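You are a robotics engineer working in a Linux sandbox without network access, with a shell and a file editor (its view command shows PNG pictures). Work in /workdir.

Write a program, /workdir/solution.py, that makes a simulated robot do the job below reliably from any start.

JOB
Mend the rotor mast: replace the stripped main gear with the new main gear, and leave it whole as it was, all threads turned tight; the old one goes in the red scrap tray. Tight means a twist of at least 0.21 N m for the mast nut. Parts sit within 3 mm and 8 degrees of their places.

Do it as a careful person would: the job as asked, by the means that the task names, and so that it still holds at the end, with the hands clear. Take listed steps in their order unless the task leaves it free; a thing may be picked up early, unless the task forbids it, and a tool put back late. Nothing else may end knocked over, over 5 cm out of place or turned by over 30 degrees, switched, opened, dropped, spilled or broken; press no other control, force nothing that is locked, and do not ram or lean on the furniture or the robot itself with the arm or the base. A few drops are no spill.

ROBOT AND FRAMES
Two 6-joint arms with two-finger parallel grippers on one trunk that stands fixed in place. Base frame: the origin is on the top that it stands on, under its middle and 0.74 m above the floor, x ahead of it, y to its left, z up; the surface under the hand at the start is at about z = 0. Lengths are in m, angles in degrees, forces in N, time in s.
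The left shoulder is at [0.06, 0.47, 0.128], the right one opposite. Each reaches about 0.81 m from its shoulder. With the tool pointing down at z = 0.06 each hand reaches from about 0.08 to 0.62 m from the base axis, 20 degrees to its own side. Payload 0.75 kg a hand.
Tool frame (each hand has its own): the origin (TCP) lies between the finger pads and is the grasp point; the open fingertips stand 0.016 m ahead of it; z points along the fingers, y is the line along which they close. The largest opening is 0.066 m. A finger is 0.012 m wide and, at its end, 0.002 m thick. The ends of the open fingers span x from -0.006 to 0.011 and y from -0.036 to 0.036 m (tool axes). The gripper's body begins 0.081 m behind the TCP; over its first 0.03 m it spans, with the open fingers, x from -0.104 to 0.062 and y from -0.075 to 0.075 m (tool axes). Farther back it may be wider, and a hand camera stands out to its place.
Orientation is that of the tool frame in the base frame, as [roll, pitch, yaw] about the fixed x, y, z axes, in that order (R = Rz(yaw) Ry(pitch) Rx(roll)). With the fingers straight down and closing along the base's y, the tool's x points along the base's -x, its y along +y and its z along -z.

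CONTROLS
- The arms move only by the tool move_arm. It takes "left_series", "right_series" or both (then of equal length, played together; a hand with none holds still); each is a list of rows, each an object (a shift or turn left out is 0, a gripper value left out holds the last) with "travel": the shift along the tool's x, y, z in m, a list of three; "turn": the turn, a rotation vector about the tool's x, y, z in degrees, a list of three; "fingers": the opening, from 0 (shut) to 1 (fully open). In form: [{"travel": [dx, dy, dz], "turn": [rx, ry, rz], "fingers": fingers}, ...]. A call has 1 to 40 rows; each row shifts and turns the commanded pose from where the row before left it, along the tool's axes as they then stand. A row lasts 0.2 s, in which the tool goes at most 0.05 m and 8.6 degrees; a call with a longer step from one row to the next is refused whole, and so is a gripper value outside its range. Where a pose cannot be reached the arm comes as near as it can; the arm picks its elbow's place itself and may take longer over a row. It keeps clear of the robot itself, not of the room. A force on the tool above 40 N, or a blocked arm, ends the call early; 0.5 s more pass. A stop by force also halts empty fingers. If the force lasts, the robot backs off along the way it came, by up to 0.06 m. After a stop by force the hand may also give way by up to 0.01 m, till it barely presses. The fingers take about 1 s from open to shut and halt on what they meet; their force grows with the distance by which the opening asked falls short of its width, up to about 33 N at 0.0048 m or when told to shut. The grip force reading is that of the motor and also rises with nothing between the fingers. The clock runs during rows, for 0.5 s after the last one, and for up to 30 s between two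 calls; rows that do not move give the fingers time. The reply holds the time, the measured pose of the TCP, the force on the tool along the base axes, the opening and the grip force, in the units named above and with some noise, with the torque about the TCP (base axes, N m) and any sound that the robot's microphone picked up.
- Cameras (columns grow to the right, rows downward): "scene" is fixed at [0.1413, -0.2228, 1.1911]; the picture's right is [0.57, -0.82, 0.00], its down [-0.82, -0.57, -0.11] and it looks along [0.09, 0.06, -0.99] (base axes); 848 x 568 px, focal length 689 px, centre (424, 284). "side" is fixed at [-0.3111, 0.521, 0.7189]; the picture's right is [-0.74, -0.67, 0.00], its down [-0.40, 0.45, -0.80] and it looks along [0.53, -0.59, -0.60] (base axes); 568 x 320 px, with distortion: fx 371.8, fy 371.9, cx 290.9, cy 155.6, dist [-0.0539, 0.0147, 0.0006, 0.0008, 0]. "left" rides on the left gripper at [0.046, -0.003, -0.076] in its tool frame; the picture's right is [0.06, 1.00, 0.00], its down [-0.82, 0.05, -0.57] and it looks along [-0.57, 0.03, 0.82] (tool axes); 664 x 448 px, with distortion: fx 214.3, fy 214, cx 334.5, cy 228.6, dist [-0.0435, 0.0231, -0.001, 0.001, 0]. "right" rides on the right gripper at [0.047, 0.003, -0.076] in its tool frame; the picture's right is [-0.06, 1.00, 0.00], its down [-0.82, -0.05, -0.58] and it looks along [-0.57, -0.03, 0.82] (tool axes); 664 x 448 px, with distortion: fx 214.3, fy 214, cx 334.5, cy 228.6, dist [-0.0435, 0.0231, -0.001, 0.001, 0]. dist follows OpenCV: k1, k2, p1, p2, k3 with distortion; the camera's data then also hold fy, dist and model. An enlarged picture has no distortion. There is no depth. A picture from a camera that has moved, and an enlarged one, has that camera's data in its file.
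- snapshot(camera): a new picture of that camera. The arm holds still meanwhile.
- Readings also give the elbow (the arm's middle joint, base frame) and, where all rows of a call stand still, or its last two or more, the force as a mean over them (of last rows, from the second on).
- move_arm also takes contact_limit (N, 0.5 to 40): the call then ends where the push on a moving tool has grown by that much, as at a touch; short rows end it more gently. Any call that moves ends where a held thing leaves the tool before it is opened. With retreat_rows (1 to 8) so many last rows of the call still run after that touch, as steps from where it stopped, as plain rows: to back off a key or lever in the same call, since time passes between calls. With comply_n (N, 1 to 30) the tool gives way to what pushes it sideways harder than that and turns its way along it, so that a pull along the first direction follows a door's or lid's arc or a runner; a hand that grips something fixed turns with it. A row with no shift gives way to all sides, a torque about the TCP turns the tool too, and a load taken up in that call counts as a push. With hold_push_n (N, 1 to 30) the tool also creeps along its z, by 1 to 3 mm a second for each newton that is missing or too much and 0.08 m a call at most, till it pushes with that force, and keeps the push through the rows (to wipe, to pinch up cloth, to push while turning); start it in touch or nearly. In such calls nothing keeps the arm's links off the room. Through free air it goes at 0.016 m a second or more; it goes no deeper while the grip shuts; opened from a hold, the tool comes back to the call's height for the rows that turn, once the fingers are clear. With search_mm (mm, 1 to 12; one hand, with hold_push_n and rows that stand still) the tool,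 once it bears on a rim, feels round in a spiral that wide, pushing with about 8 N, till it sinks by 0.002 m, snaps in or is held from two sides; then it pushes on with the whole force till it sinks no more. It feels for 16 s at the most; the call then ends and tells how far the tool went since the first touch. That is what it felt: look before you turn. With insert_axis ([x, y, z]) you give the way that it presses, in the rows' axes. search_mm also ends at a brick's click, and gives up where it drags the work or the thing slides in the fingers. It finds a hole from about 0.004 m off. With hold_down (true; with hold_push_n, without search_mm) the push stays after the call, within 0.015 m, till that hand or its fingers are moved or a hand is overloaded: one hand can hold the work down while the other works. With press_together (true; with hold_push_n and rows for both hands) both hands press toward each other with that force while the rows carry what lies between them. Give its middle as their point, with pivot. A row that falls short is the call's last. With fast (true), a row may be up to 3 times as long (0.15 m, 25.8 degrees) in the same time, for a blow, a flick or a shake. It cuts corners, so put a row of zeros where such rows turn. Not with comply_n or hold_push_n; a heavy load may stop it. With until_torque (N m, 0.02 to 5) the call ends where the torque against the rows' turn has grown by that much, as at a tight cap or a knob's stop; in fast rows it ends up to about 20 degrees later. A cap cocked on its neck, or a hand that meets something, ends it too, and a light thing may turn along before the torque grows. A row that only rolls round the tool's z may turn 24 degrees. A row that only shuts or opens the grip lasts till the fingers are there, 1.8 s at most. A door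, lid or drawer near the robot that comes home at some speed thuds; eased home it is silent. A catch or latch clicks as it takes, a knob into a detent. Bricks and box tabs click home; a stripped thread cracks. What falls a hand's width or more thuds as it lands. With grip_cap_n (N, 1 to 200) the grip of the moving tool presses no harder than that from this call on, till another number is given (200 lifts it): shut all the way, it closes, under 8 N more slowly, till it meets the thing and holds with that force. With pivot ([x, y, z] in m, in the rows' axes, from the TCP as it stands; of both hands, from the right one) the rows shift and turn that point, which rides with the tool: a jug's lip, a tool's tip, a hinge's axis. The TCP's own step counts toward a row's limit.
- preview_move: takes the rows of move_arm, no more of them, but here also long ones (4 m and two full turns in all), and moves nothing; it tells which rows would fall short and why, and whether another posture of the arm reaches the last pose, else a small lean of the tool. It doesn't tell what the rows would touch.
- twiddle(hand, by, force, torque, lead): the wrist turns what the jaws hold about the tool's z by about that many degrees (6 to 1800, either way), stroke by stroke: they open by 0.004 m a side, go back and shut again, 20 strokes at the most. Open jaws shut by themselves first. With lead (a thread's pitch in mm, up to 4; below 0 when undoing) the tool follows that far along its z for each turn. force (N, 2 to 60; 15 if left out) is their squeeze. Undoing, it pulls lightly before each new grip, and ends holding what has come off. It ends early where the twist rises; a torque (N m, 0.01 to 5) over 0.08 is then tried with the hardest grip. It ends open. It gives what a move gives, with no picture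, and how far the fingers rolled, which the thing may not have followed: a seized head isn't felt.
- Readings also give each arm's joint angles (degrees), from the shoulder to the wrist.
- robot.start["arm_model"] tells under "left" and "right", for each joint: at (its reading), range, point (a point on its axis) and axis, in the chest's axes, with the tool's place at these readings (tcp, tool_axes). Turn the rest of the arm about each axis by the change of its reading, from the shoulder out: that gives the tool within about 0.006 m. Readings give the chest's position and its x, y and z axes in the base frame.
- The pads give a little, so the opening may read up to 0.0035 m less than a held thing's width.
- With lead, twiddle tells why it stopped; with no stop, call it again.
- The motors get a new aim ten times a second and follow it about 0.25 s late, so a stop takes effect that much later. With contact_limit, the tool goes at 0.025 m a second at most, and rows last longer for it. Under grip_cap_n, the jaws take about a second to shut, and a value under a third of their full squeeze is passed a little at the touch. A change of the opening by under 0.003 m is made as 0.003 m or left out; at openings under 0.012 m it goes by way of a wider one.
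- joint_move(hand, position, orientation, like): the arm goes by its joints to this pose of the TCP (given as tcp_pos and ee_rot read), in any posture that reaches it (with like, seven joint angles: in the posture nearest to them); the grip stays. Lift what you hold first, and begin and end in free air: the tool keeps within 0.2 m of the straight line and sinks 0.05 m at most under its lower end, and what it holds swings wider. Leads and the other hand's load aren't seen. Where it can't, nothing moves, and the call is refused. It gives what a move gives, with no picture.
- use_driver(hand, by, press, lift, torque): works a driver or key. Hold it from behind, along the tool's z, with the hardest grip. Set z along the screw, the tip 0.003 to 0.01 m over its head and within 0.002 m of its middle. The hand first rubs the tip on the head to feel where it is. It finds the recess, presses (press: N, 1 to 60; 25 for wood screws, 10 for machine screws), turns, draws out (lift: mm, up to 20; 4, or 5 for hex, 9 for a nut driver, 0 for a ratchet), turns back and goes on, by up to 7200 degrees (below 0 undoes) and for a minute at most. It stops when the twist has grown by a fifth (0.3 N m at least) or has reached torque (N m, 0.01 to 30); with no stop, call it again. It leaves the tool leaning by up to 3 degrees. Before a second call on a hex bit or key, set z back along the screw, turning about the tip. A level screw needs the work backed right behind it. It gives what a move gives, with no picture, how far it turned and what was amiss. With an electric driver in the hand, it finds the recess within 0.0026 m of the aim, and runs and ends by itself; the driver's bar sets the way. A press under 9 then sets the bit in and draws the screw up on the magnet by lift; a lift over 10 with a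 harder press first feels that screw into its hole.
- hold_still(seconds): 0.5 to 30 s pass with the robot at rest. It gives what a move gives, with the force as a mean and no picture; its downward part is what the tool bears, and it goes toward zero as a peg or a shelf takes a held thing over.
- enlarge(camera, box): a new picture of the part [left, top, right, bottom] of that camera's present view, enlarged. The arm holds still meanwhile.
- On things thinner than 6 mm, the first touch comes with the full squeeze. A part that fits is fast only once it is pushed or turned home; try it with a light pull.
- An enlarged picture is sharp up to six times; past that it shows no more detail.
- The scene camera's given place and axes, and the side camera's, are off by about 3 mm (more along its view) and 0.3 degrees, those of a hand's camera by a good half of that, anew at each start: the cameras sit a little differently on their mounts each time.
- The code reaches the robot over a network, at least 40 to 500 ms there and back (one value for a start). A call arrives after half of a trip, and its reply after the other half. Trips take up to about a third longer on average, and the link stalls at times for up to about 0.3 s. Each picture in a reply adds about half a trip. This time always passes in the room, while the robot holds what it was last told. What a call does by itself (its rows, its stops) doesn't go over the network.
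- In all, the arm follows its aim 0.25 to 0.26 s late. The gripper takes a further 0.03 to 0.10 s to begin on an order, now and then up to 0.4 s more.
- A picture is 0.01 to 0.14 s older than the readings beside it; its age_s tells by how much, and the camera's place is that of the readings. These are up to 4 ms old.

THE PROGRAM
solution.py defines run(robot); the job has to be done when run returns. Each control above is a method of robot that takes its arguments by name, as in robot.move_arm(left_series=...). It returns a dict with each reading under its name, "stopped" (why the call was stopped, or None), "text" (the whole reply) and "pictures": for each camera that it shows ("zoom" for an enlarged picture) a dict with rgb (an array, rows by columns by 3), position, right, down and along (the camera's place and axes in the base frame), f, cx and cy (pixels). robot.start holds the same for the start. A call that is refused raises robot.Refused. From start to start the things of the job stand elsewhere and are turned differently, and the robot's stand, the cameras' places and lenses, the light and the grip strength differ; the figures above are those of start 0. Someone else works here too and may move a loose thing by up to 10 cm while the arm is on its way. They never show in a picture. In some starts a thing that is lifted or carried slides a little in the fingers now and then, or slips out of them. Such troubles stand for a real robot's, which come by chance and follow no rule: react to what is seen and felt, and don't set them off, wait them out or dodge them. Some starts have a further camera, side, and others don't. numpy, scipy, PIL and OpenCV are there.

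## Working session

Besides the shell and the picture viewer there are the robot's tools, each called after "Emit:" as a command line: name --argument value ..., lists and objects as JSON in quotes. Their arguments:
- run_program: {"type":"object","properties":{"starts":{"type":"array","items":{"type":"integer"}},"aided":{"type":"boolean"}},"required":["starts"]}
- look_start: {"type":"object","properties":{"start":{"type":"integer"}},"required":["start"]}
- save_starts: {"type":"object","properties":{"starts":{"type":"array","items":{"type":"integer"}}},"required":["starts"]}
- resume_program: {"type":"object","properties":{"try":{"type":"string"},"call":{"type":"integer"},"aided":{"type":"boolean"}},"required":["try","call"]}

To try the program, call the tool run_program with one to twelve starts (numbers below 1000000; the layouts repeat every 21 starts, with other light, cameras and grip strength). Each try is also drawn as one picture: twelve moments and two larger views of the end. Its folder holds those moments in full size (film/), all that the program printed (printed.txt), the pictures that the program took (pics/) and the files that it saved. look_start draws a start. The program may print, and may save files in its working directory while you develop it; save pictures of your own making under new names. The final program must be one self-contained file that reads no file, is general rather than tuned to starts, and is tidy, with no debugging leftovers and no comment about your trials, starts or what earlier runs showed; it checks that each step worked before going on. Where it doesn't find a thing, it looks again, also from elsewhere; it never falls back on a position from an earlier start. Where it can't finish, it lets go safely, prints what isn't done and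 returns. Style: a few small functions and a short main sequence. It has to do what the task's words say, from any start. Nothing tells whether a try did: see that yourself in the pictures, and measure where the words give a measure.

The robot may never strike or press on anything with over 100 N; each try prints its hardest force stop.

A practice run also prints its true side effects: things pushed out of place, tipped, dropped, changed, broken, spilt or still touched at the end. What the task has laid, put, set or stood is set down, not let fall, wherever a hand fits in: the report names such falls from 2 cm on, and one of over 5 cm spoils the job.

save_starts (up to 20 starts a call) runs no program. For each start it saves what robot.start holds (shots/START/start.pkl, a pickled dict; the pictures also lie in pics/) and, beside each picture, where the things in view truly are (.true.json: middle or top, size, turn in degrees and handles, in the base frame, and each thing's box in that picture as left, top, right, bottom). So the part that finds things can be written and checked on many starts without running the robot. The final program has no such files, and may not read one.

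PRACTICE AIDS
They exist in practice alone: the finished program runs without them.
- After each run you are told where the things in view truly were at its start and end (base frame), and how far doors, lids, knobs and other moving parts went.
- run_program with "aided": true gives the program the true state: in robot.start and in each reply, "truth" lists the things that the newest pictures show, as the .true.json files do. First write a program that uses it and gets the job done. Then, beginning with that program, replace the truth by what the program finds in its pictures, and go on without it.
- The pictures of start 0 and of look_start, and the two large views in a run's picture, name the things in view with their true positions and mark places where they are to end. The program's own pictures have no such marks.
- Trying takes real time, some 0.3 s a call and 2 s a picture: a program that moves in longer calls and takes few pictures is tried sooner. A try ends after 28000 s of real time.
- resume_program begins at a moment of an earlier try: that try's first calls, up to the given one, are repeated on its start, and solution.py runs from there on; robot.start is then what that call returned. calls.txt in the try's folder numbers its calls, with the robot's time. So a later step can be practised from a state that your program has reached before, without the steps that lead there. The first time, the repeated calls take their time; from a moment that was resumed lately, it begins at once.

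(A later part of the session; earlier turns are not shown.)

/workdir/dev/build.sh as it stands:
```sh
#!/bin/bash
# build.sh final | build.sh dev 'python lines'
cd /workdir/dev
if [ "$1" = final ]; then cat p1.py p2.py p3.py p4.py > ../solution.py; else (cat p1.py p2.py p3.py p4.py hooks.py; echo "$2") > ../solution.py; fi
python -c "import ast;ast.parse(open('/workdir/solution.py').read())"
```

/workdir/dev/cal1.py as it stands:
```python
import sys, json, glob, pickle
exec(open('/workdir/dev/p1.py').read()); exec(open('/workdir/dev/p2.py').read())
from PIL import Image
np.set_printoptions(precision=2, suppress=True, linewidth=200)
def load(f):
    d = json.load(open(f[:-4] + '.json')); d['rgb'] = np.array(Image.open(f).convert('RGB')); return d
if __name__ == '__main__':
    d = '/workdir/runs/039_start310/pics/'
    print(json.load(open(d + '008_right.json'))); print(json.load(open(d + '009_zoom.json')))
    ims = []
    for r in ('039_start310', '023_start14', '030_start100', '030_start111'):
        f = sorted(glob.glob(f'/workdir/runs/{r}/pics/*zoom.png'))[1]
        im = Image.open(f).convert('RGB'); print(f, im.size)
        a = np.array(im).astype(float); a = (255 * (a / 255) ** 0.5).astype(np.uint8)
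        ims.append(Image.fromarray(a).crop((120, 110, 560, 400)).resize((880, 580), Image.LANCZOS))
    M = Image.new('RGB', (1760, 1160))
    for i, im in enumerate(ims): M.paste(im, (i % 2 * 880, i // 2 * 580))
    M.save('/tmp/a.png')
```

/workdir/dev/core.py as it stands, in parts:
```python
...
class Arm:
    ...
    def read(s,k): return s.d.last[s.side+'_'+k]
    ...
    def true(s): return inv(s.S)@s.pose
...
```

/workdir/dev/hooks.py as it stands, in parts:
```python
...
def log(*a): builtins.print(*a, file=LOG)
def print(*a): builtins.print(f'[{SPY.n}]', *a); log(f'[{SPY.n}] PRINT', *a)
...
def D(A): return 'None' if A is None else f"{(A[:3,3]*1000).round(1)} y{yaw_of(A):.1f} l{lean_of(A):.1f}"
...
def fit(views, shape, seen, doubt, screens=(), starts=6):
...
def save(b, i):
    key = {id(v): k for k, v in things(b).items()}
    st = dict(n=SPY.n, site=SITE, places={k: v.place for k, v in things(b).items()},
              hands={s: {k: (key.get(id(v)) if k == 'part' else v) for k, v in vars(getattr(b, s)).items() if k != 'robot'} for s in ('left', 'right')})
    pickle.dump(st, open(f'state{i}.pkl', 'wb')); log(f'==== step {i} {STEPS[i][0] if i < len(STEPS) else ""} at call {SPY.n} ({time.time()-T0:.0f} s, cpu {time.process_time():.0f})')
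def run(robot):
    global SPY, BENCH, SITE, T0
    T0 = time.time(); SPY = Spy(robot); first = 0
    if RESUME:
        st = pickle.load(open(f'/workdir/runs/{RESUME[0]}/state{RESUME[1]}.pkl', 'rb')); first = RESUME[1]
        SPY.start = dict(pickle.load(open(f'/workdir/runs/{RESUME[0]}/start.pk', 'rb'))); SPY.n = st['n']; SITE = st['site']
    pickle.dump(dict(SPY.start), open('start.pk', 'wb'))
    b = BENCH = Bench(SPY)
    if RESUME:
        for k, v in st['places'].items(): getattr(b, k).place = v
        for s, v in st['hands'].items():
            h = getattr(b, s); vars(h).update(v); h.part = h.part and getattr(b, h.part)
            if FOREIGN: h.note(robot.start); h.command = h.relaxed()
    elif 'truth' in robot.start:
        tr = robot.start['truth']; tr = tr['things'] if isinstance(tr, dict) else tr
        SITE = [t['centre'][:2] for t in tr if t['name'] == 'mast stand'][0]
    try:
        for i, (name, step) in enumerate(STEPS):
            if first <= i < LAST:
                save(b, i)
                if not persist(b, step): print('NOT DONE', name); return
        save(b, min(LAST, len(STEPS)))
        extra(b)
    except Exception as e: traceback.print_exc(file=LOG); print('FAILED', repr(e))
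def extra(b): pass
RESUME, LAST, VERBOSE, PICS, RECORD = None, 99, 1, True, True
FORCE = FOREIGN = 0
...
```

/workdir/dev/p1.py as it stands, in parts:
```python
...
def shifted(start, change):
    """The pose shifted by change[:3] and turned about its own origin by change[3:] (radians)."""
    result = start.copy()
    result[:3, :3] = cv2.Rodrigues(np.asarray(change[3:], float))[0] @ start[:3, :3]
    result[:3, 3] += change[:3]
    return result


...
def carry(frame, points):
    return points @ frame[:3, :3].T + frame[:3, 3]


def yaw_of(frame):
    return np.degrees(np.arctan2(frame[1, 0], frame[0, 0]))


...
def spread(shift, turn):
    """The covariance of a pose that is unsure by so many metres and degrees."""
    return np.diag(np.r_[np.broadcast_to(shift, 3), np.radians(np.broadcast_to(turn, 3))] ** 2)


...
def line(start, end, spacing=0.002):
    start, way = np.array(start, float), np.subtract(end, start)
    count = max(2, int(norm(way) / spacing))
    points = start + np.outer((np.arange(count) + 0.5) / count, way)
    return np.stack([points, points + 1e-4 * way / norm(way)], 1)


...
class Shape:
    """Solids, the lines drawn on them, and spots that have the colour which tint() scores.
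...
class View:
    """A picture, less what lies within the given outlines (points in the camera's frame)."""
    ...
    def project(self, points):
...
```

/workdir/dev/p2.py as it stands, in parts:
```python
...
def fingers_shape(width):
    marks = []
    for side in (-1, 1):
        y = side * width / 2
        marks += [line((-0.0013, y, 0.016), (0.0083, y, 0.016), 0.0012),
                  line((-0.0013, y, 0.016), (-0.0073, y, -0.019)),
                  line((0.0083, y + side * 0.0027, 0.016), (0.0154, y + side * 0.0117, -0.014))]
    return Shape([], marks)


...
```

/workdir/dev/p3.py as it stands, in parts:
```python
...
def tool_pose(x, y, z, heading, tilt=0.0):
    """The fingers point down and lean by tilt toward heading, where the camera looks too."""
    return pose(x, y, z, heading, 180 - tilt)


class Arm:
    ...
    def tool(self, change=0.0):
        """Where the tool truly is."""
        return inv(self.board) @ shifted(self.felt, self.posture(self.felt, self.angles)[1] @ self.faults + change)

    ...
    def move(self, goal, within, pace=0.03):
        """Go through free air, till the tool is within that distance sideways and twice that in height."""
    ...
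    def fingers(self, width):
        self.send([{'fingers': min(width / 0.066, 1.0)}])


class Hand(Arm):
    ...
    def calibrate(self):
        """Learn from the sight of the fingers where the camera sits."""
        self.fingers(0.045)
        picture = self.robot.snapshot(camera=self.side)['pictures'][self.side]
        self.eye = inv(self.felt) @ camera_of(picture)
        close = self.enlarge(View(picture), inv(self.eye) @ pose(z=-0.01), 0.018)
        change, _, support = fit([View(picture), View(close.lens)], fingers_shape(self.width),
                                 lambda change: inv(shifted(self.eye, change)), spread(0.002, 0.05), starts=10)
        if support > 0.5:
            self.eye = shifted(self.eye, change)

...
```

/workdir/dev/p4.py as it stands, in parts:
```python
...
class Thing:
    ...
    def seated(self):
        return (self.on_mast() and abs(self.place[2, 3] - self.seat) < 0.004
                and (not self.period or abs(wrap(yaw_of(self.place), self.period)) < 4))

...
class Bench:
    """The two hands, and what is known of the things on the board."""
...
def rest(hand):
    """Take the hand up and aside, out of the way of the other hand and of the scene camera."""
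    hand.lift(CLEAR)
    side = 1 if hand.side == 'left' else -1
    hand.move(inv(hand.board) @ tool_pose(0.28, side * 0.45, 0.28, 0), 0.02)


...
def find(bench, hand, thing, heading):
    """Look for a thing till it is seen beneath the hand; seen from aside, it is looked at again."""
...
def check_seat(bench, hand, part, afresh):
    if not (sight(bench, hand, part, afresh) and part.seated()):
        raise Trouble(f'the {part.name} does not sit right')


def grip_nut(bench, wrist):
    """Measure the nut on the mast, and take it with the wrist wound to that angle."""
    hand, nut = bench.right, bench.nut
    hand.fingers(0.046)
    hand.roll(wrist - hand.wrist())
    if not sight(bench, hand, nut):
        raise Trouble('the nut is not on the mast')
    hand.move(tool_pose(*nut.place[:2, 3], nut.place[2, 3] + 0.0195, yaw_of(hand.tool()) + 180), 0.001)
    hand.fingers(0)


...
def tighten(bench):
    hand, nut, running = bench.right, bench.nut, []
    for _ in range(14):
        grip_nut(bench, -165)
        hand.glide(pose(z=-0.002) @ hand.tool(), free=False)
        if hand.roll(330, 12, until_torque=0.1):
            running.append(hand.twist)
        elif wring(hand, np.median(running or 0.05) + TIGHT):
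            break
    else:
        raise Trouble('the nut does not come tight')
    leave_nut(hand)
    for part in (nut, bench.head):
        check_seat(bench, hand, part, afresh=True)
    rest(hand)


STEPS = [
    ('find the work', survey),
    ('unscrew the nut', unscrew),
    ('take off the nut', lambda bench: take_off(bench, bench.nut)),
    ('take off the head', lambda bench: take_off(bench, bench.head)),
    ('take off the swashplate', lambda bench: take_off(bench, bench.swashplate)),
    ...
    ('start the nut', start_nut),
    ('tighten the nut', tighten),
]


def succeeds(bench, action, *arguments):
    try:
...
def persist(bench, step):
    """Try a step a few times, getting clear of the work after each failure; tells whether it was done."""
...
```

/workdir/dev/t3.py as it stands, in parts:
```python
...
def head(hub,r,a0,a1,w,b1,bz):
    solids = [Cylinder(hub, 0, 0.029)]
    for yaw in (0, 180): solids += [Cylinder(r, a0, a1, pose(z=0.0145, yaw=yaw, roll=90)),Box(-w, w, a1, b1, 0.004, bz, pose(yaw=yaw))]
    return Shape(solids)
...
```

```bash
cd /workdir/dev; cat > cal5.py <<'E'
from cal1 import *
from scipy.optimize import least_squares
from scipy.sparse import lil_matrix
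rows = pickle.load(open('/tmp/cal3.pkl', 'rb'))
ROT = float(sys.argv[1]); WS = float(sys.argv[2])
for r in rows:
    v = View.__new__(View); v.lens = r['lens']; r['v'] = v
    obs = []
    for px, ok, off in r['pts']:
        i = np.arange(len(ok)); good = ok.copy()
        if good.sum() < 5: obs.append(np.zeros((0, 2))); continue
        from scipy.stats import siegelslopes
        m, c = siegelslopes(off[good], i[good]); good &= abs(off - m * i - c) < 0.5
        obs.append(px[good])
    r['obs'] = obs
def lines(g, w):
    x1, x2, x3, x4, x5, d = g
    out = []
    for s in (-1, 1):
        y = s * (w / 2 + d)
        out += [((x1, y, 0.016), (x2, y, 0.016)), ((x1, y, 0.016), (x3, y, -0.019)), ((x4, y + s * 0.0027, 0.016), (x5, y + s * 0.0117, -0.014))]
    return np.array(out)
def res1(g, p, r):
    eye = shifted(r['given'], np.r_[p[:3], p[3:6]]); eye[:3, 3] = p[:3]
    L = r['v'].project(carry(inv(eye), lines(g, 0.045 + p[6])))
    out = []
    for (a, b), o in zip(L, r['obs']):
        n = (b - a)[::-1] * [-1, 1] / norm(b - a); out.append((o - a) @ n / 0.3)
    nominal = np.array([0.0465, 0.0028 * (1 if r['side'] == 'right' else -1), -0.0758])
    return np.r_[np.concatenate(out), (p[:3] - nominal) / 0.002, p[3:6] / np.radians(ROT), p[6] / WS]
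g0 = np.array([-0.0013, 0.0083, -0.0073, 0.0083, 0.0154, 0])
P0 = np.array([np.r_[r['eye'][:3, 3], 0, 0, 0, 0] for r in rows])
def res(x):
    g = x[:6].copy(); g[1] = 0.0083
    return np.concatenate([res1(g, p, r) for p, r in zip(x[6:].reshape(-1, 7), rows)])
n = [len(res1(g0, p, r)) for p, r in zip(P0, rows)]
S = lil_matrix((sum(n), 6 + 7 * len(rows)), dtype=int); k = 0
for i, m in enumerate(n): S[k:k + m, :6] = 1; S[k:k + m, 6 + 7 * i:13 + 7 * i] = 1; k += m
x = np.r_[g0, P0.ravel()]
from scipy.optimize._numdiff import approx_derivative, group_columns
grp = group_columns(S)
for it in range(5):
    J = approx_derivative(res, x, sparsity=(S, grp), abs_step=1e-7, method='2-point').toarray(); e = res(x)
    x = x - np.linalg.solve(J.T @ J + np.eye(len(x)), J.T @ e)
print('rms', np.sqrt(np.mean(res(x) ** 2)) * 0.3, 'g', x[:6] * 1000)
P = x[6:].reshape(-1, 7)
for side in ('left', 'right'):
    m = np.array([r['side'] == side for r in rows])
    print(side, 'pos mean', P[m, :3].mean(0) * 1000, 'sd', P[m, :3].std(0) * 1000, 'rot mean', np.degrees(P[m, 3:6].mean(0)), 'sd', np.degrees(P[m, 3:6].std(0)), 'w', P[m, 6].std() * 1000)
    print('   old mean', P0[m, :3].mean(0) * 1000, 'sd', P0[m, :3].std(0) * 1000)
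if len(sys.argv) > 3:
    for p, p0, r in zip(P, P0, rows):
        if r['side'] == 'right': print(r['s'], p[:3] * 1000, 'diff', (p[:3] - p0[:3]) * 1000, 'rot', np.degrees(p[3:6]), 'w', round(p[6] * 1000, 2), 'rms', round(np.sqrt(np.mean(res1(np.r_[x[0], .0083, x[2:6]], p, r)[:-7] ** 2)) * .3, 2))
E
python cal5.py 0.01 0.000001; python cal5.py 0.2 0.000001;  python cal5.py 0.01 0.0003; python cal5.py 0.2 0.0003 v
```

```text
rms 0.45560410163264387 g [-1.07  8.3  -4.86  8.45 15.74 -0.29]
left pos mean [ 46.31  -2.73 -75.52] sd [1.13 0.86 1.78] rot mean [ 0.04 -0.   -0.03] sd [0.02 0.01 0.03] w 1.1452578509395915e-05
   old mean [ 46.26  -2.78 -75.86] sd [1.1  0.89 1.44]
right pos mean [ 46.69   2.33 -74.94] sd [1.55 0.89 2.  ] rot mean [-0.03  0.    0.03] sd [0.02 0.01 0.02] w 1.3015863774732096e-05
   old mean [ 46.76   2.4  -75.58] sd [1.53 0.95 1.64]
rms 0.1542332602074429 g [-1.46  8.3  -5.09  8.16 15.46 -0.15]
left pos mean [ 46.35  -2.14 -76.1 ] sd [1.04 0.54 1.79] rot mean [ 0.41 -0.06  0.07] sd [0.22 0.14 0.14] w 1.0288699702313683e-05
   old mean [ 46.26  -2.78 -75.86] sd [1.1  0.89 1.44]
right pos mean [ 46.65   1.82 -75.58] sd [1.37 0.54 2.02] rot mean [-0.36  0.01 -0.06] sd [0.21 0.21 0.15] w 1.0950815526933565e-05
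   old mean [ 46.76   2.4  -75.58] sd [1.53 0.95 1.64]
rms 0.45143931278477367 g [-1.    8.3  -4.8   8.5  15.79 -0.32]
left pos mean [ 46.22  -2.72 -75.18] sd [1.27 0.85 2.08] rot mean [ 0.03 -0.   -0.03] sd [0.02 0.01 0.03] w 0.2371418155761805
   old mean [ 46.26  -2.78 -75.86] sd [1.1  0.89 1.44]
right pos mean [ 46.78   2.33 -75.03] sd [1.75 0.88 2.37] rot mean [-0.03  0.    0.03] sd [0.02 0.01 0.02] w 0.28784631084060397
   old mean [ 46.76   2.4  -75.58] sd [1.53 0.95 1.64]
rms 0.1452179438600956 g [-1.4   8.3  -5.04  8.2  15.5  -0.18]
left pos mean [ 46.29  -2.13 -75.86] sd [1.21 0.53 2.16] rot mean [ 0.4  -0.06  0.07] sd [0.22 0.14 0.14] w 0.21293737830093754
   old mean [ 46.26  -2.78 -75.86] sd [1.1  0.89 1.44]
right pos mean [ 46.71   1.82 -75.62] sd [1.56 0.54 2.38] rot mean [-0.36  0.01 -0.06] sd [0.21 0.21 0.15] w 0.24127320637419078
   old mean [ 46.76   2.4  -75.58] sd [1.53 0.95 1.64]
0 [ 45.86   1.78 -73.13] diff [-0.24 -0.62  0.97] rot [-0.38 -0.04 -0.07] w -0.05 rms 0.13
10 [ 44.5    1.53 -73.49] diff [ 0.   -0.47  0.91] rot [-0.35 -0.19  0.07] w -0.2 rms 0.1
11 [ 46.54   1.89 -74.61] diff [-0.36 -0.81  0.79] rot [-0.4  -0.02 -0.13] w -0.05 rms 0.13
15 [ 45.89   2.23 -74.33] diff [-0.71 -0.97  0.87] rot [-0.62  0.19  0.02] w -0.32 rms 0.12
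17 [ 44.9    2.02 -72.3 ] diff [-0.3  -1.08  1.  ] rot [-0.51 -0.06 -0.17] w -0.31 rms 0.12
19 [ 46.23   2.41 -74.4 ] diff [ 0.13 -1.09 -0.2 ] rot [-0.64 -0.1  -0.06] w 0.03 rms 0.12
2 [ 47.79   2.57 -78.61] diff [-0.31 -1.13  0.09] rot [-0.59  0.17 -0.19] w 0.01 rms 0.12
3 [ 45.99   2.32 -76.31] diff [-0.01 -0.78  0.29] rot [-0.35 -0.09 -0.14] w 0.16 rms 0.12
5 [ 47.09   1.56 -72.5 ] diff [-0.51 -0.24 -0.2 ] rot [-0.16  0.38 -0.02] w 0.29 rms 0.14
6 [ 45.21   1.56 -73.89] diff [-0.39 -0.44  0.81] rot [-0.22  0.05 -0.15] w -0.2 rms 0.11
8 [ 46.64   1.87 -74.29] diff [-0.36 -1.03  0.61] rot [-0.54  0.11 -0.17] w -0.13 rms 0.12
9 [ 46.78   1.13 -77.16] diff [ 0.28 -0.17 -0.26] rot [-0.42 -0.22  0.09] w 0.02 rms 0.12
12 [ 48.64   2.02 -76.08] diff [-0.46 -0.88 -0.28] rot [-0.27  0.34 -0.29] w 0.26 rms 0.13
13 [ 44.51   1.81 -72.08] diff [-0.19 -0.89  1.22] rot [-0.52 -0.24 -0.15] w -0.3 rms 0.13
14 [ 46.08   1.85 -78.22] diff [ 0.98 -0.45 -1.62] rot [-0.37 -0.29 -0.03] w 0.18 rms 0.1
16 [ 45.7    0.52 -75.11] diff [-0.1   0.32  0.09] rot [ 0.02 -0.06  0.28] w 0.04 rms 0.13
18 [ 46.86   1.55 -73.46] diff [-0.24 -0.25  0.54] rot [-0.24  0.05  0.12] w 0.03 rms 0.11
22 [ 45.88   2.04 -75.66] diff [-0.02 -0.36  0.24] rot [-0.35 -0.11  0.12] w -0.13 rms 0.11
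24 [ 46.35   1.64 -76.48] diff [-0.05 -0.46  0.02] rot [-0.33 -0.05  0.09] w -0.01 rms 0.11
25 [ 45.99   1.17 -74.34] diff [-0.21 -0.13 -0.14] rot [-0.19  0.17  0.27] w 0.12 rms 0.1
28 [ 47.26   2.06 -77.04] diff [ 0.06 -0.94  0.26] rot [-0.54 -0.04 -0.22] w 0.01 rms 0.12
31 [ 46.87   2.48 -77.39] diff [ 0.27 -1.22 -0.89] rot [-0.69 -0.03 -0.28] w 0.16 rms 0.11
36 [ 46.46   1.02 -76.75] diff [-0.44 -0.08  0.85] rot [-0.09  0.06  0.07] w -0.2 rms 0.12
50 [ 44.06   2.01 -71.76] diff [-0.14 -0.49  1.44] rot [-0.2  -0.33 -0.02] w -0.42 rms 0.11
100 [ 45.95   1.81 -75.3 ] diff [-0.05 -0.59  0.3 ] rot [-0.28 -0.09 -0.07] w 0.03 rms 0.1
101 [ 48.84   1.37 -74.61] diff [-0.56 -0.13 -0.21] rot [-0.14  0.42 -0.02] w 0.24 rms 0.1
102 [ 48.34   1.06 -75.38] diff [-0.36 -0.04 -0.28] rot [-0.06  0.39  0.08] w 0.28 rms 0.11
103 [ 49.19   1.35 -76.66] diff [-0.41 -0.15 -0.66] rot [-0.09  0.46 -0.1 ] w 0.47 rms 0.12
104 [ 47.36   2.44 -75.74] diff [-0.04 -0.86 -0.14] rot [-0.44  0.03 -0.15] w 0.16 rms 0.11
105 [ 48.75   1.81 -79.41] diff [-0.05 -0.69 -0.71] rot [-0.24  0.13 -0.21] w 0.25 rms 0.15
106 [ 47.82   2.91 -74.9 ] diff [ 0.02 -1.59 -0.8 ] rot [-0.76  0.18 -0.42] w 0.33 rms 0.14
107 [ 48.29   2.91 -77.31] diff [ 0.39 -0.89 -1.51] rot [-0.69  0.04 -0.01] w 0.18 rms 0.13
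108 [ 46.88   2.27 -74.47] diff [-0.12 -0.73  0.63] rot [-0.53 -0.11 -0.1 ] w -0.11 rms 0.11
109 [ 44.27   1.48 -73.73] diff [ 0.27 -0.52  0.67] rot [-0.4  -0.32 -0.03] w -0.02 rms 0.13
110 [ 46.74   1.09 -77.56] diff [ 0.24  0.19 -0.06] rot [-0.   -0.14  0.11] w 0.17 rms 0.1
111 [ 50.92   2.19 -80.63] diff [ 0.22 -0.21 -2.43] rot [-0.26  0.45 -0.05] w 0.57 rms 0.15
201 [ 45.13   2.38 -73.05] diff [-0.07 -1.12  0.65] rot [-0.58 -0.18 -0.24] w -0.14 rms 0.11
204 [ 46.4    2.47 -76.91] diff [ 0.2  -1.33  0.29] rot [-0.7  -0.23 -0.22] w 0.06 rms 0.14
208 [ 45.03   1.2  -73.67] diff [-0.07 -0.1   0.23] rot [-0.18 -0.06  0.13] w -0.0 rms 0.14
209 [ 46.49   1.2  -78.83] diff [ 0.29  0.   -0.63] rot [-0.19 -0.16  0.07] w 0.18 rms 0.11
310 [ 50.61   1.51 -83.07] diff [ 1.41 -0.29 -4.77] rot [-0.13  0.11 -0.16] w 0.8 rms 0.2
```

```bash
cd /workdir/dev; sed -i 's/^if len(sys.argv) > 3:/pickle.dump([(p, r["given"]) for p, r in zip(P, rows)], open("\/tmp\/cal5.pkl", "wb"))\nif len(sys.argv) > 3:/' cal5.py; python cal5.py 0.2 0.000001 | head -1; cat > cal6.py <<'E'
from cal1 import *
import os
rows = pickle.load(open('/tmp/cal3.pkl', 'rb')); ref = pickle.load(open('/tmp/cal5.pkl', 'rb'))
def shape(g, width=0.045):
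    x1, x2, x3, x4, x5, d = g; marks = []
    for side in (-1, 1):
        y = side * (width / 2 + d)
        marks += [line((x1, y, 0.016), (x2, y, 0.016), 0.0012), line((x1, y, 0.016), (x3, y, -0.019)),
                  line((x4, y + side * 0.0027, 0.016), (x5, y + side * 0.0117, -0.014))]
    return Shape([], marks)
views = []
for r in rows:
    z = r['z']; k = int(z.split('/')[-1][:3]); w = [f for f in (f"{os.path.dirname(z)}/{k-j:03d}_{r['side']}.png" for j in (1, 2)) if os.path.exists(f)][0]
    views.append([View(load(w)), View(load(z))])
for name, g, sd in [('old', (-0.0013, 0.0083, -0.0073, 0.0083, 0.0154, 0), spread(0.002, 0.05)),
                ('new', (-0.0013, 0.0083, -0.005, 0.0083, 0.0155, -0.0002), spread(0.003, 0.05)),
                ('new rot', (-0.0013, 0.0083, -0.005, 0.0083, 0.0155, -0.0002), spread(0.003, 0.2))]:
    E, S, Z = [], [], []
    for r, vs, (p, given) in zip(rows, views, ref):
        eye0 = r['given']
        change, _, support = fit(vs, shape(g), lambda c: inv(shifted(eye0, c)), sd, starts=10)
        eye = shifted(eye0, change); true = shifted(given, p[:6]); true[:3, 3] = p[:3]
        tip = np.array([0.003, 0, 0.012])
        E.append((carry(eye @ inv(true), tip) - tip) * 1000); S.append(support); Z.append(np.r_[eye[:3, 3] * 1000, np.degrees(change[3:])])
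    E, S = np.array(E), np.array(S)
    print(name, 'err mean', E.mean(0), 'sd', E.std(0), 'max', abs(E).max(0), 'support', S.min().round(2), S.mean().round(2), 'eye', np.mean(Z, 0), '310:', Z[-1][:3], S[-1].round(2), flush=True)
E
time python cal6.py
```

```text
rms 0.1542332602074429 g [-1.46  8.3  -5.09  8.16 15.46 -0.15]
old err mean [0.07 0.02 0.08] sd [0.22 0.13 0.69] max [0.82 0.42 2.65] support 0.65 0.74 eye [ 46.53  -0.19 -75.75  -0.     0.     0.  ] 310: [ 49.14   1.87 -78.47] 0.65
new err mean [-0.02 -0.    0.4 ] sd [0.06 0.07 0.22] max [0.2  0.21 1.3 ] support 0.76 0.91 eye [ 46.43  -0.21 -75.44  -0.     0.     0.  ] 310: [ 49.9    1.84 -80.76] 0.95
new rot err mean [-0.01 -0.    0.31] sd [0.04 0.02 0.09] max [0.11 0.07 0.81] support 0.87 0.96 eye [ 46.4   -0.2  -75.56   0.     0.04   0.  ] 310: [ 49.81   1.82 -80.8 ] 0.96
real	0m41.615s
user	0m40.409s
sys	0m1.261s
```

```bash
cd /workdir/dev; python - <<'E'
def sub(f, a, b):
    s = open(f).read(); assert s.count(a) == 1, (f, a, s.count(a)); open(f, 'w').write(s.replace(a, b))
sub('p2.py', "y = side * width / 2\n", "y = side * (width / 2 - 0.0002)\n")
sub('p2.py', "(-0.0073, y, -0.019)", "(-0.005, y, -0.019)")
sub('p2.py', "(0.0154, y + side", "(0.0155, y + side")
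sub('p3.py', "spread(0.002, 0.05), starts=10)", "spread(0.003, 0.05), starts=10)")
sub('p4.py', '''    """Measure the nut on the mast, and take it with the wrist wound to that angle."""''',
 '''    """Measure the nut on the mast, and take it with the wrist wound to that angle.
    The fingertips stay well above the head, whose hub is as wide as the nut."""''')
sub('p4.py', "nut.place[2, 3] + 0.0195", "nut.place[2, 3] + 0.0215")
sub('p4.py', '''    for part in (nut, bench.head):
        check_seat(bench, hand, part, afresh=True)
    rest(hand)
''', '''    check_seat(bench, hand, nut, afresh=True)


def look_over(bench):
    find(bench, bench.right, bench.head, 60)
    rest(bench.right)
''')
sub('p4.py', '''    ('tighten the nut', tighten),
]
''', '''    ('tighten the nut', tighten),
    ('see that the head is straight', look_over),
]
HEAD_ANEW = STEPS[1:3] + STEPS[-4:]  # the nut comes off, and head and nut go on again
''')
sub('p4.py', '''def run(robot):
    bench = Bench(robot)
    for index, (_, step) in enumerate(STEPS):
        if not persist(bench, step):
            print('not done:', ', '.join(name for name, _ in STEPS[index:]))
            break
''', '''def work_through(bench, steps):
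    """Take the steps in their order; tells whether all were done, and else prints which were not."""
    for index, (_, step) in enumerate(steps):
        if not persist(bench, step):
            print('not done:', ', '.join(name for name, _ in steps[index:]))
            return False
    return True


def run(robot):
    bench = Bench(robot)
    for steps in (STEPS, HEAD_ANEW, HEAD_ANEW):
        if not work_through(bench, steps) or bench.head.seated():
            return
        print('the rotor head has turned under the nut')
    print('not done: set the head straight')
''')
sub('hooks.py', '''        save(b, min(LAST, len(STEPS)))
''', '''        save(b, min(LAST, len(STEPS)))
        if LAST > 20 and not b.head.seated():
            print('REDO head', D(b.head.place)); globals().update(LOW=0)
            work_through(b, HEAD_ANEW); print('after redo', b.head.seated(), D(b.head.place))
''')
E
tail -50 p4.py; ./build.sh dev 'VERBOSE=1; PICS=False'
```

```text
    ('take off the head', lambda bench: take_off(bench, bench.head)),
    ('take off the swashplate', lambda bench: take_off(bench, bench.swashplate)),
    ('take off the block', lambda bench: take_off(bench, bench.block)),
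    ('scrap the old gear', scrap),
    ('fit the new gear', fit_gear),
    ('refit the block', lambda bench: refit(bench, bench.block)),
    ('refit the swashplate', lambda bench: refit(bench, bench.swashplate)),
    ('refit the head', lambda bench: refit(bench, bench.head)),
    ('start the nut', start_nut),
    ('tighten the nut', tighten),
    ('see that the head is straight', look_over),
]
HEAD_ANEW = STEPS[1:3] + STEPS[-4:]  # the nut comes off, and head and nut go on again


def succeeds(bench, action, *arguments):
    try:
        action(bench, *arguments)
    except (Trouble, bench.robot.Refused) as trouble:
        print(trouble)
        return False
    return True


def persist(bench, step):
    """Try a step a few times, getting clear of the work after each failure; tells whether it was done."""
    for _ in range(6):
        if succeeds(bench, step):
            return True
        for hand in (bench.left, bench.right):
            any(succeeds(bench, let_go, hand) for _ in range(3))
    return False


def work_through(bench, steps):
    """Take the steps in their order; tells whether all were done, and else prints which were not."""
    for index, (_, step) in enumerate(steps):
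        if not persist(bench, step):
            print('not done:', ', '.join(name for name, _ in steps[index:]))
            return False
    return True


def run(robot):
    bench = Bench(robot)
    for steps in (STEPS, HEAD_ANEW, HEAD_ANEW):
        if not work_through(bench, steps) or bench.head.seated():
            return
        print('the rotor head has turned under the nut')
    print('not done: set the head straight')
```

```bash
cd /workdir/dev; cat > /tmp/opt.py <<'E'
VERBOSE=1; PICS=False; LOW=1
_grip_nut = grip_nut
def grip_nut(bench, wrist):
    global LOW
    _grip_nut(bench, wrist)
    hand, nut = bench.right, bench.nut
    if LOW and wrist < 0 and nut.place[2, 3] < 0.1692:
        LOW = 0; log('forcing a low grip')
        hand.fingers(0.046); hand.move(tool_pose(*nut.place[:2, 3], 0.1815, yaw_of(hand.tool()) + 180), 0.001); hand.fingers(0)
E
./build.sh dev "$(cat /tmp/opt.py)"
```

```text
(no output)
```

Emit:
run_program --starts '[310,14,111,50]' --aided true

```text
start 310: the program ran to its end; ended at 1159 s after 694 calls; force stops 0; side effects: none; picture: runs/040_start310/film.png
truly, at the start (base frame, m): main gear middle [0.3, 0.149, 0.024], turned -25.0 degrees; bearing block middle [0.27, -0.08, 0.088], turned -90.0 degrees; swashplate middle [0.266, -0.08, 0.12], turned -90.0 degrees; rotor head middle [0.27, -0.08, 0.152], turned -90.0 degrees; mast nut middle [0.27, -0.08, 0.174], turned -90.0 degrees; stripped main gear middle [0.27, -0.08, 0.06], turned -90.0 degrees; red scrap tray inside top [0.285, -0.33, 0.014], turned -90.0 degrees; mast stand middle [0.27, -0.08, 0.093], turned -90.0 degrees; scrap tray middle [0.285, -0.33, 0.023], turned -90.0 degrees; rotor project board middle [0.325, -0.08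, 0.01], turned -90.0 degrees; rotor leaflet middle [0.588, -0.402, 0.133], turned -87.0 degrees
truly, at the end (base frame, m): main gear middle [0.27, -0.081, 0.06], turned -90.0 degrees; bearing block middle [0.269, -0.082, 0.088], turned -93.0 degrees; swashplate middle [0.265, -0.081, 0.12], turned -94.0 degrees; rotor head middle [0.269, -0.081, 0.152], turned -90.0 degrees; mast nut middle [0.269, -0.081, 0.174], turned 19.0 degrees; stripped main gear middle [0.288, -0.327, 0.028], turned -90.0 degrees; red scrap tray inside top [0.285, -0.33, 0.014], turned -90.0 degrees; scrap tray middle [0.285, -0.33, 0.023], turned -90.0 degrees; rotor leaflet middle [0.588, -0.402, 0.133], turned -87.0 degrees; blue tool box lid middle [0.623, 0.355, 0.27], turned to -0.0 degrees (shut 0.0, open 100.0); blue tool box middle [0.63, 0.352, 0.115], turned 65.0 degrees; mast stand middle [0.269, -0.081, 0.093], turned -90.0 degrees
truly, parts that move: blue tool box lid turns from 0 (shut) to 100 (open) degrees: -0 at the start, -0 to -0 on the way, -0 at the end
[479] REDO head [ -0.5  -0.  139.4] y28.5 l0.1
[595] the mast nut is not where it was
[694] after redo True [ -0.1   0.  136.5] y-0.1 l0.1

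start 14: the program ran to its end; ended at 1468 s after 711 calls; force stops 0; side effects: none; picture: runs/040_start14/film.png
truly, at the start (base frame, m): main gear middle [0.228, 0.168, 0.024], turned 48.0 degrees; bearing block middle [0.27, -0.08, 0.088], turned -90.0 degrees; swashplate middle [0.266, -0.08, 0.12], turned -90.0 degrees; rotor head middle [0.27, -0.08, 0.152], turned -90.0 degrees; mast nut middle [0.27, -0.08, 0.174], turned -90.0 degrees; stripped main gear middle [0.27, -0.08, 0.06], turned -90.0 degrees; red scrap tray inside top [0.285, -0.33, 0.014], turned -90.0 degrees; blue tool box lid middle [0.623, 0.355, 0.27], turned to -0.0 degrees (shut 0.0, open 100.0); scrap tray middle [0.285, -0.33, 0.023], turned -90.0 degrees; blue tool box middle [0.631, 0.352, 0.115], turned 65.0 degrees; mast stand middle [0.27, -0.08, 0.093], turned -90.0 degrees; rotor project board middle [0.325, -0.08, 0.01], turned -90.0 degrees; rotor leaflet middle [0.606, -0.386, 0.133], turned -91.0 degrees
truly, at the end (base frame, m): main gear middle [0.27, -0.081, 0.06], turned 90.0 degrees; bearing block middle [0.27, -0.081, 0.088], turned -90.0 degrees; swashplate middle [0.266, -0.082, 0.12], turned -90.0 degrees; rotor head middle [0.269, -0.081, 0.152], turned -90.0 degrees; mast nut middle [0.27, -0.081, 0.174], turned 71.0 degrees; stripped main gear middle [0.286, -0.329, 0.028], turned -90.0 degrees; red scrap tray inside top [0.285, -0.33, 0.014], turned -90.0 degrees; scrap tray middle [0.285, -0.33, 0.023], turned -90.0 degrees; blue tool box lid middle [0.623, 0.355, 0.27], turned to -0.0 degrees (shut 0.0, open 100.0); rotor leaflet middle [0.606, -0.386, 0.133], turned -91.0 degrees; blue tool box middle [0.631, 0.352, 0.115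], turned 65.0 degrees
truly, parts that move: blue tool box lid turns from 0 (shut) to 100 (open) degrees: -0 at the start, -0 to -0 on the way, -0 at the end
[335] the swashplate is not between the fingers
[505] REDO head [  0.    0.5 135.9] y58.6 l0.2
[711] after redo True [ -0.2   0.7 135.7] y-0.1 l0.1

start 111: the program ran to its end; ended at 1326 s after 667 calls; force stops 0; side effects: none; picture: runs/040_start111/film.png
truly, at the start (base frame, m): main gear middle [0.25, 0.235, 0.024], turned 139.0 degrees; bearing block middle [0.27, -0.08, 0.088], turned -90.0 degrees; swashplate middle [0.266, -0.08, 0.12], turned -90.0 degrees; rotor head middle [0.27, -0.08, 0.152], turned -90.0 degrees; mast nut middle [0.27, -0.08, 0.174], turned -90.0 degrees; stripped main gear middle [0.27, -0.08, 0.06], turned -90.0 degrees; red scrap tray inside top [0.285, -0.33, 0.014], turned -90.0 degrees; scrap tray middle [0.285, -0.33, 0.023], turned -90.0 degrees; blue tool box lid middle [0.623, 0.355, 0.27], turned to -0.0 degrees (shut 0.0, open 100.0); mast stand middle [0.27, -0.08, 0.093], turned -90.0 degrees; rotor project board middle [0.325, -0.08, 0.01], turned -90.0 degrees; rotor leaflet middle [0.591, -0.408, 0.133], turned -95.0 degrees; blue tool box middle [0.63, 0.352, 0.115], turned 65.0 degrees
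truly, at the end (base frame, m): main gear middle [0.27, -0.081, 0.06], turned 90.0 degrees; bearing block middle [0.269, -0.08, 0.088], turned -91.0 degrees; swashplate middle [0.265, -0.081, 0.12], turned -90.0 degrees; rotor head middle [0.27, -0.081, 0.152], turned -90.0 degrees; mast nut middle [0.27, -0.081, 0.174], turned 101.0 degrees; stripped main gear middle [0.284, -0.327, 0.028], turned -90.0 degrees; red scrap tray inside top [0.285, -0.33, 0.014], turned -90.0 degrees; scrap tray middle [0.285, -0.33, 0.023], turned -90.0 degrees; blue tool box lid middle [0.623, 0.355, 0.27], turned to -0.0 degrees (shut 0.0, open 100.0); rotor leaflet middle [0.591, -0.408, 0.133], turned -95.0 degrees; blue tool box middle [0.63, 0.352, 0.115], turned 65.0 degrees
truly, parts that move: blue tool box lid turns from 0 (shut) to 100 (open) degrees: -0 at the start, -0 to -0 on the way, -0 at the end
[472] REDO head [ -0.8  -0.7 138.3] y28.6 l0.1
[667] after redo True [ -0.   -0.4 138. ] y-0.1 l0.1

start 50: the program ran to its end; ended at 1216 s after 671 calls; force stops 0; side effects: none; picture: runs/040_start50/film.png
truly, at the start (base frame, m): main gear middle [0.295, 0.183, 0.024], turned -123.0 degrees; bearing block middle [0.27, -0.08, 0.088], turned -90.0 degrees; swashplate middle [0.266, -0.08, 0.12], turned -90.0 degrees; rotor head middle [0.27, -0.08, 0.152], turned -90.0 degrees; mast nut middle [0.27, -0.08, 0.174], turned -90.0 degrees; stripped main gear middle [0.27, -0.08, 0.06], turned -90.0 degrees; red scrap tray inside top [0.285, -0.33, 0.014], turned -90.0 degrees; blue tool box lid middle [0.623, 0.355, 0.27], turned to -0.0 degrees (shut 0.0, open 100.0); scrap tray middle [0.285, -0.33, 0.023], turned -90.0 degrees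; blue tool box middle [0.63, 0.352, 0.115], turned 65.0 degrees; rotor leaflet middle [0.593, -0.403, 0.133], turned -96.0 degrees; mast stand middle [0.27, -0.08, 0.093], turned -90.0 degrees; rotor project board middle [0.325, -0.08, 0.01], turned -90.0 degrees
truly, at the end (base frame, m): main gear middle [0.271, -0.081, 0.06], turned -90.0 degrees; bearing block middle [0.27, -0.08, 0.088], turned -91.0 degrees; swashplate middle [0.267, -0.08, 0.12], turned -92.0 degrees; rotor head middle [0.27, -0.081, 0.152], turned -90.0 degrees; mast nut middle [0.27, -0.08, 0.174], turned 107.0 degrees; stripped main gear middle [0.288, -0.323, 0.028], turned -91.0 degrees; red scrap tray inside top [0.285, -0.33, 0.014], turned -90.0 degrees; scrap tray middle [0.285, -0.33, 0.023], turned -90.0 degrees; blue tool box lid middle [0.623, 0.355, 0.27], turned to -0.0 degrees (shut 0.0, open 100.0); rotor leaflet middle [0.593, -0.403, 0.133], turned -96.0 degrees; blue tool box middle [0.63, 0.352, 0.115], turned 65.0 degrees
truly, parts that move: blue tool box lid turns from 0 (shut) to 100 (open) degrees: -0 at the start, -0 to -0 on the way, -0 at the end
[474] REDO head [ -0.8  -0.7 138.8] y32.6 l0.1
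[671] after redo True [ -0.3  -0.6 137.7] y-0.3 l0.2
```

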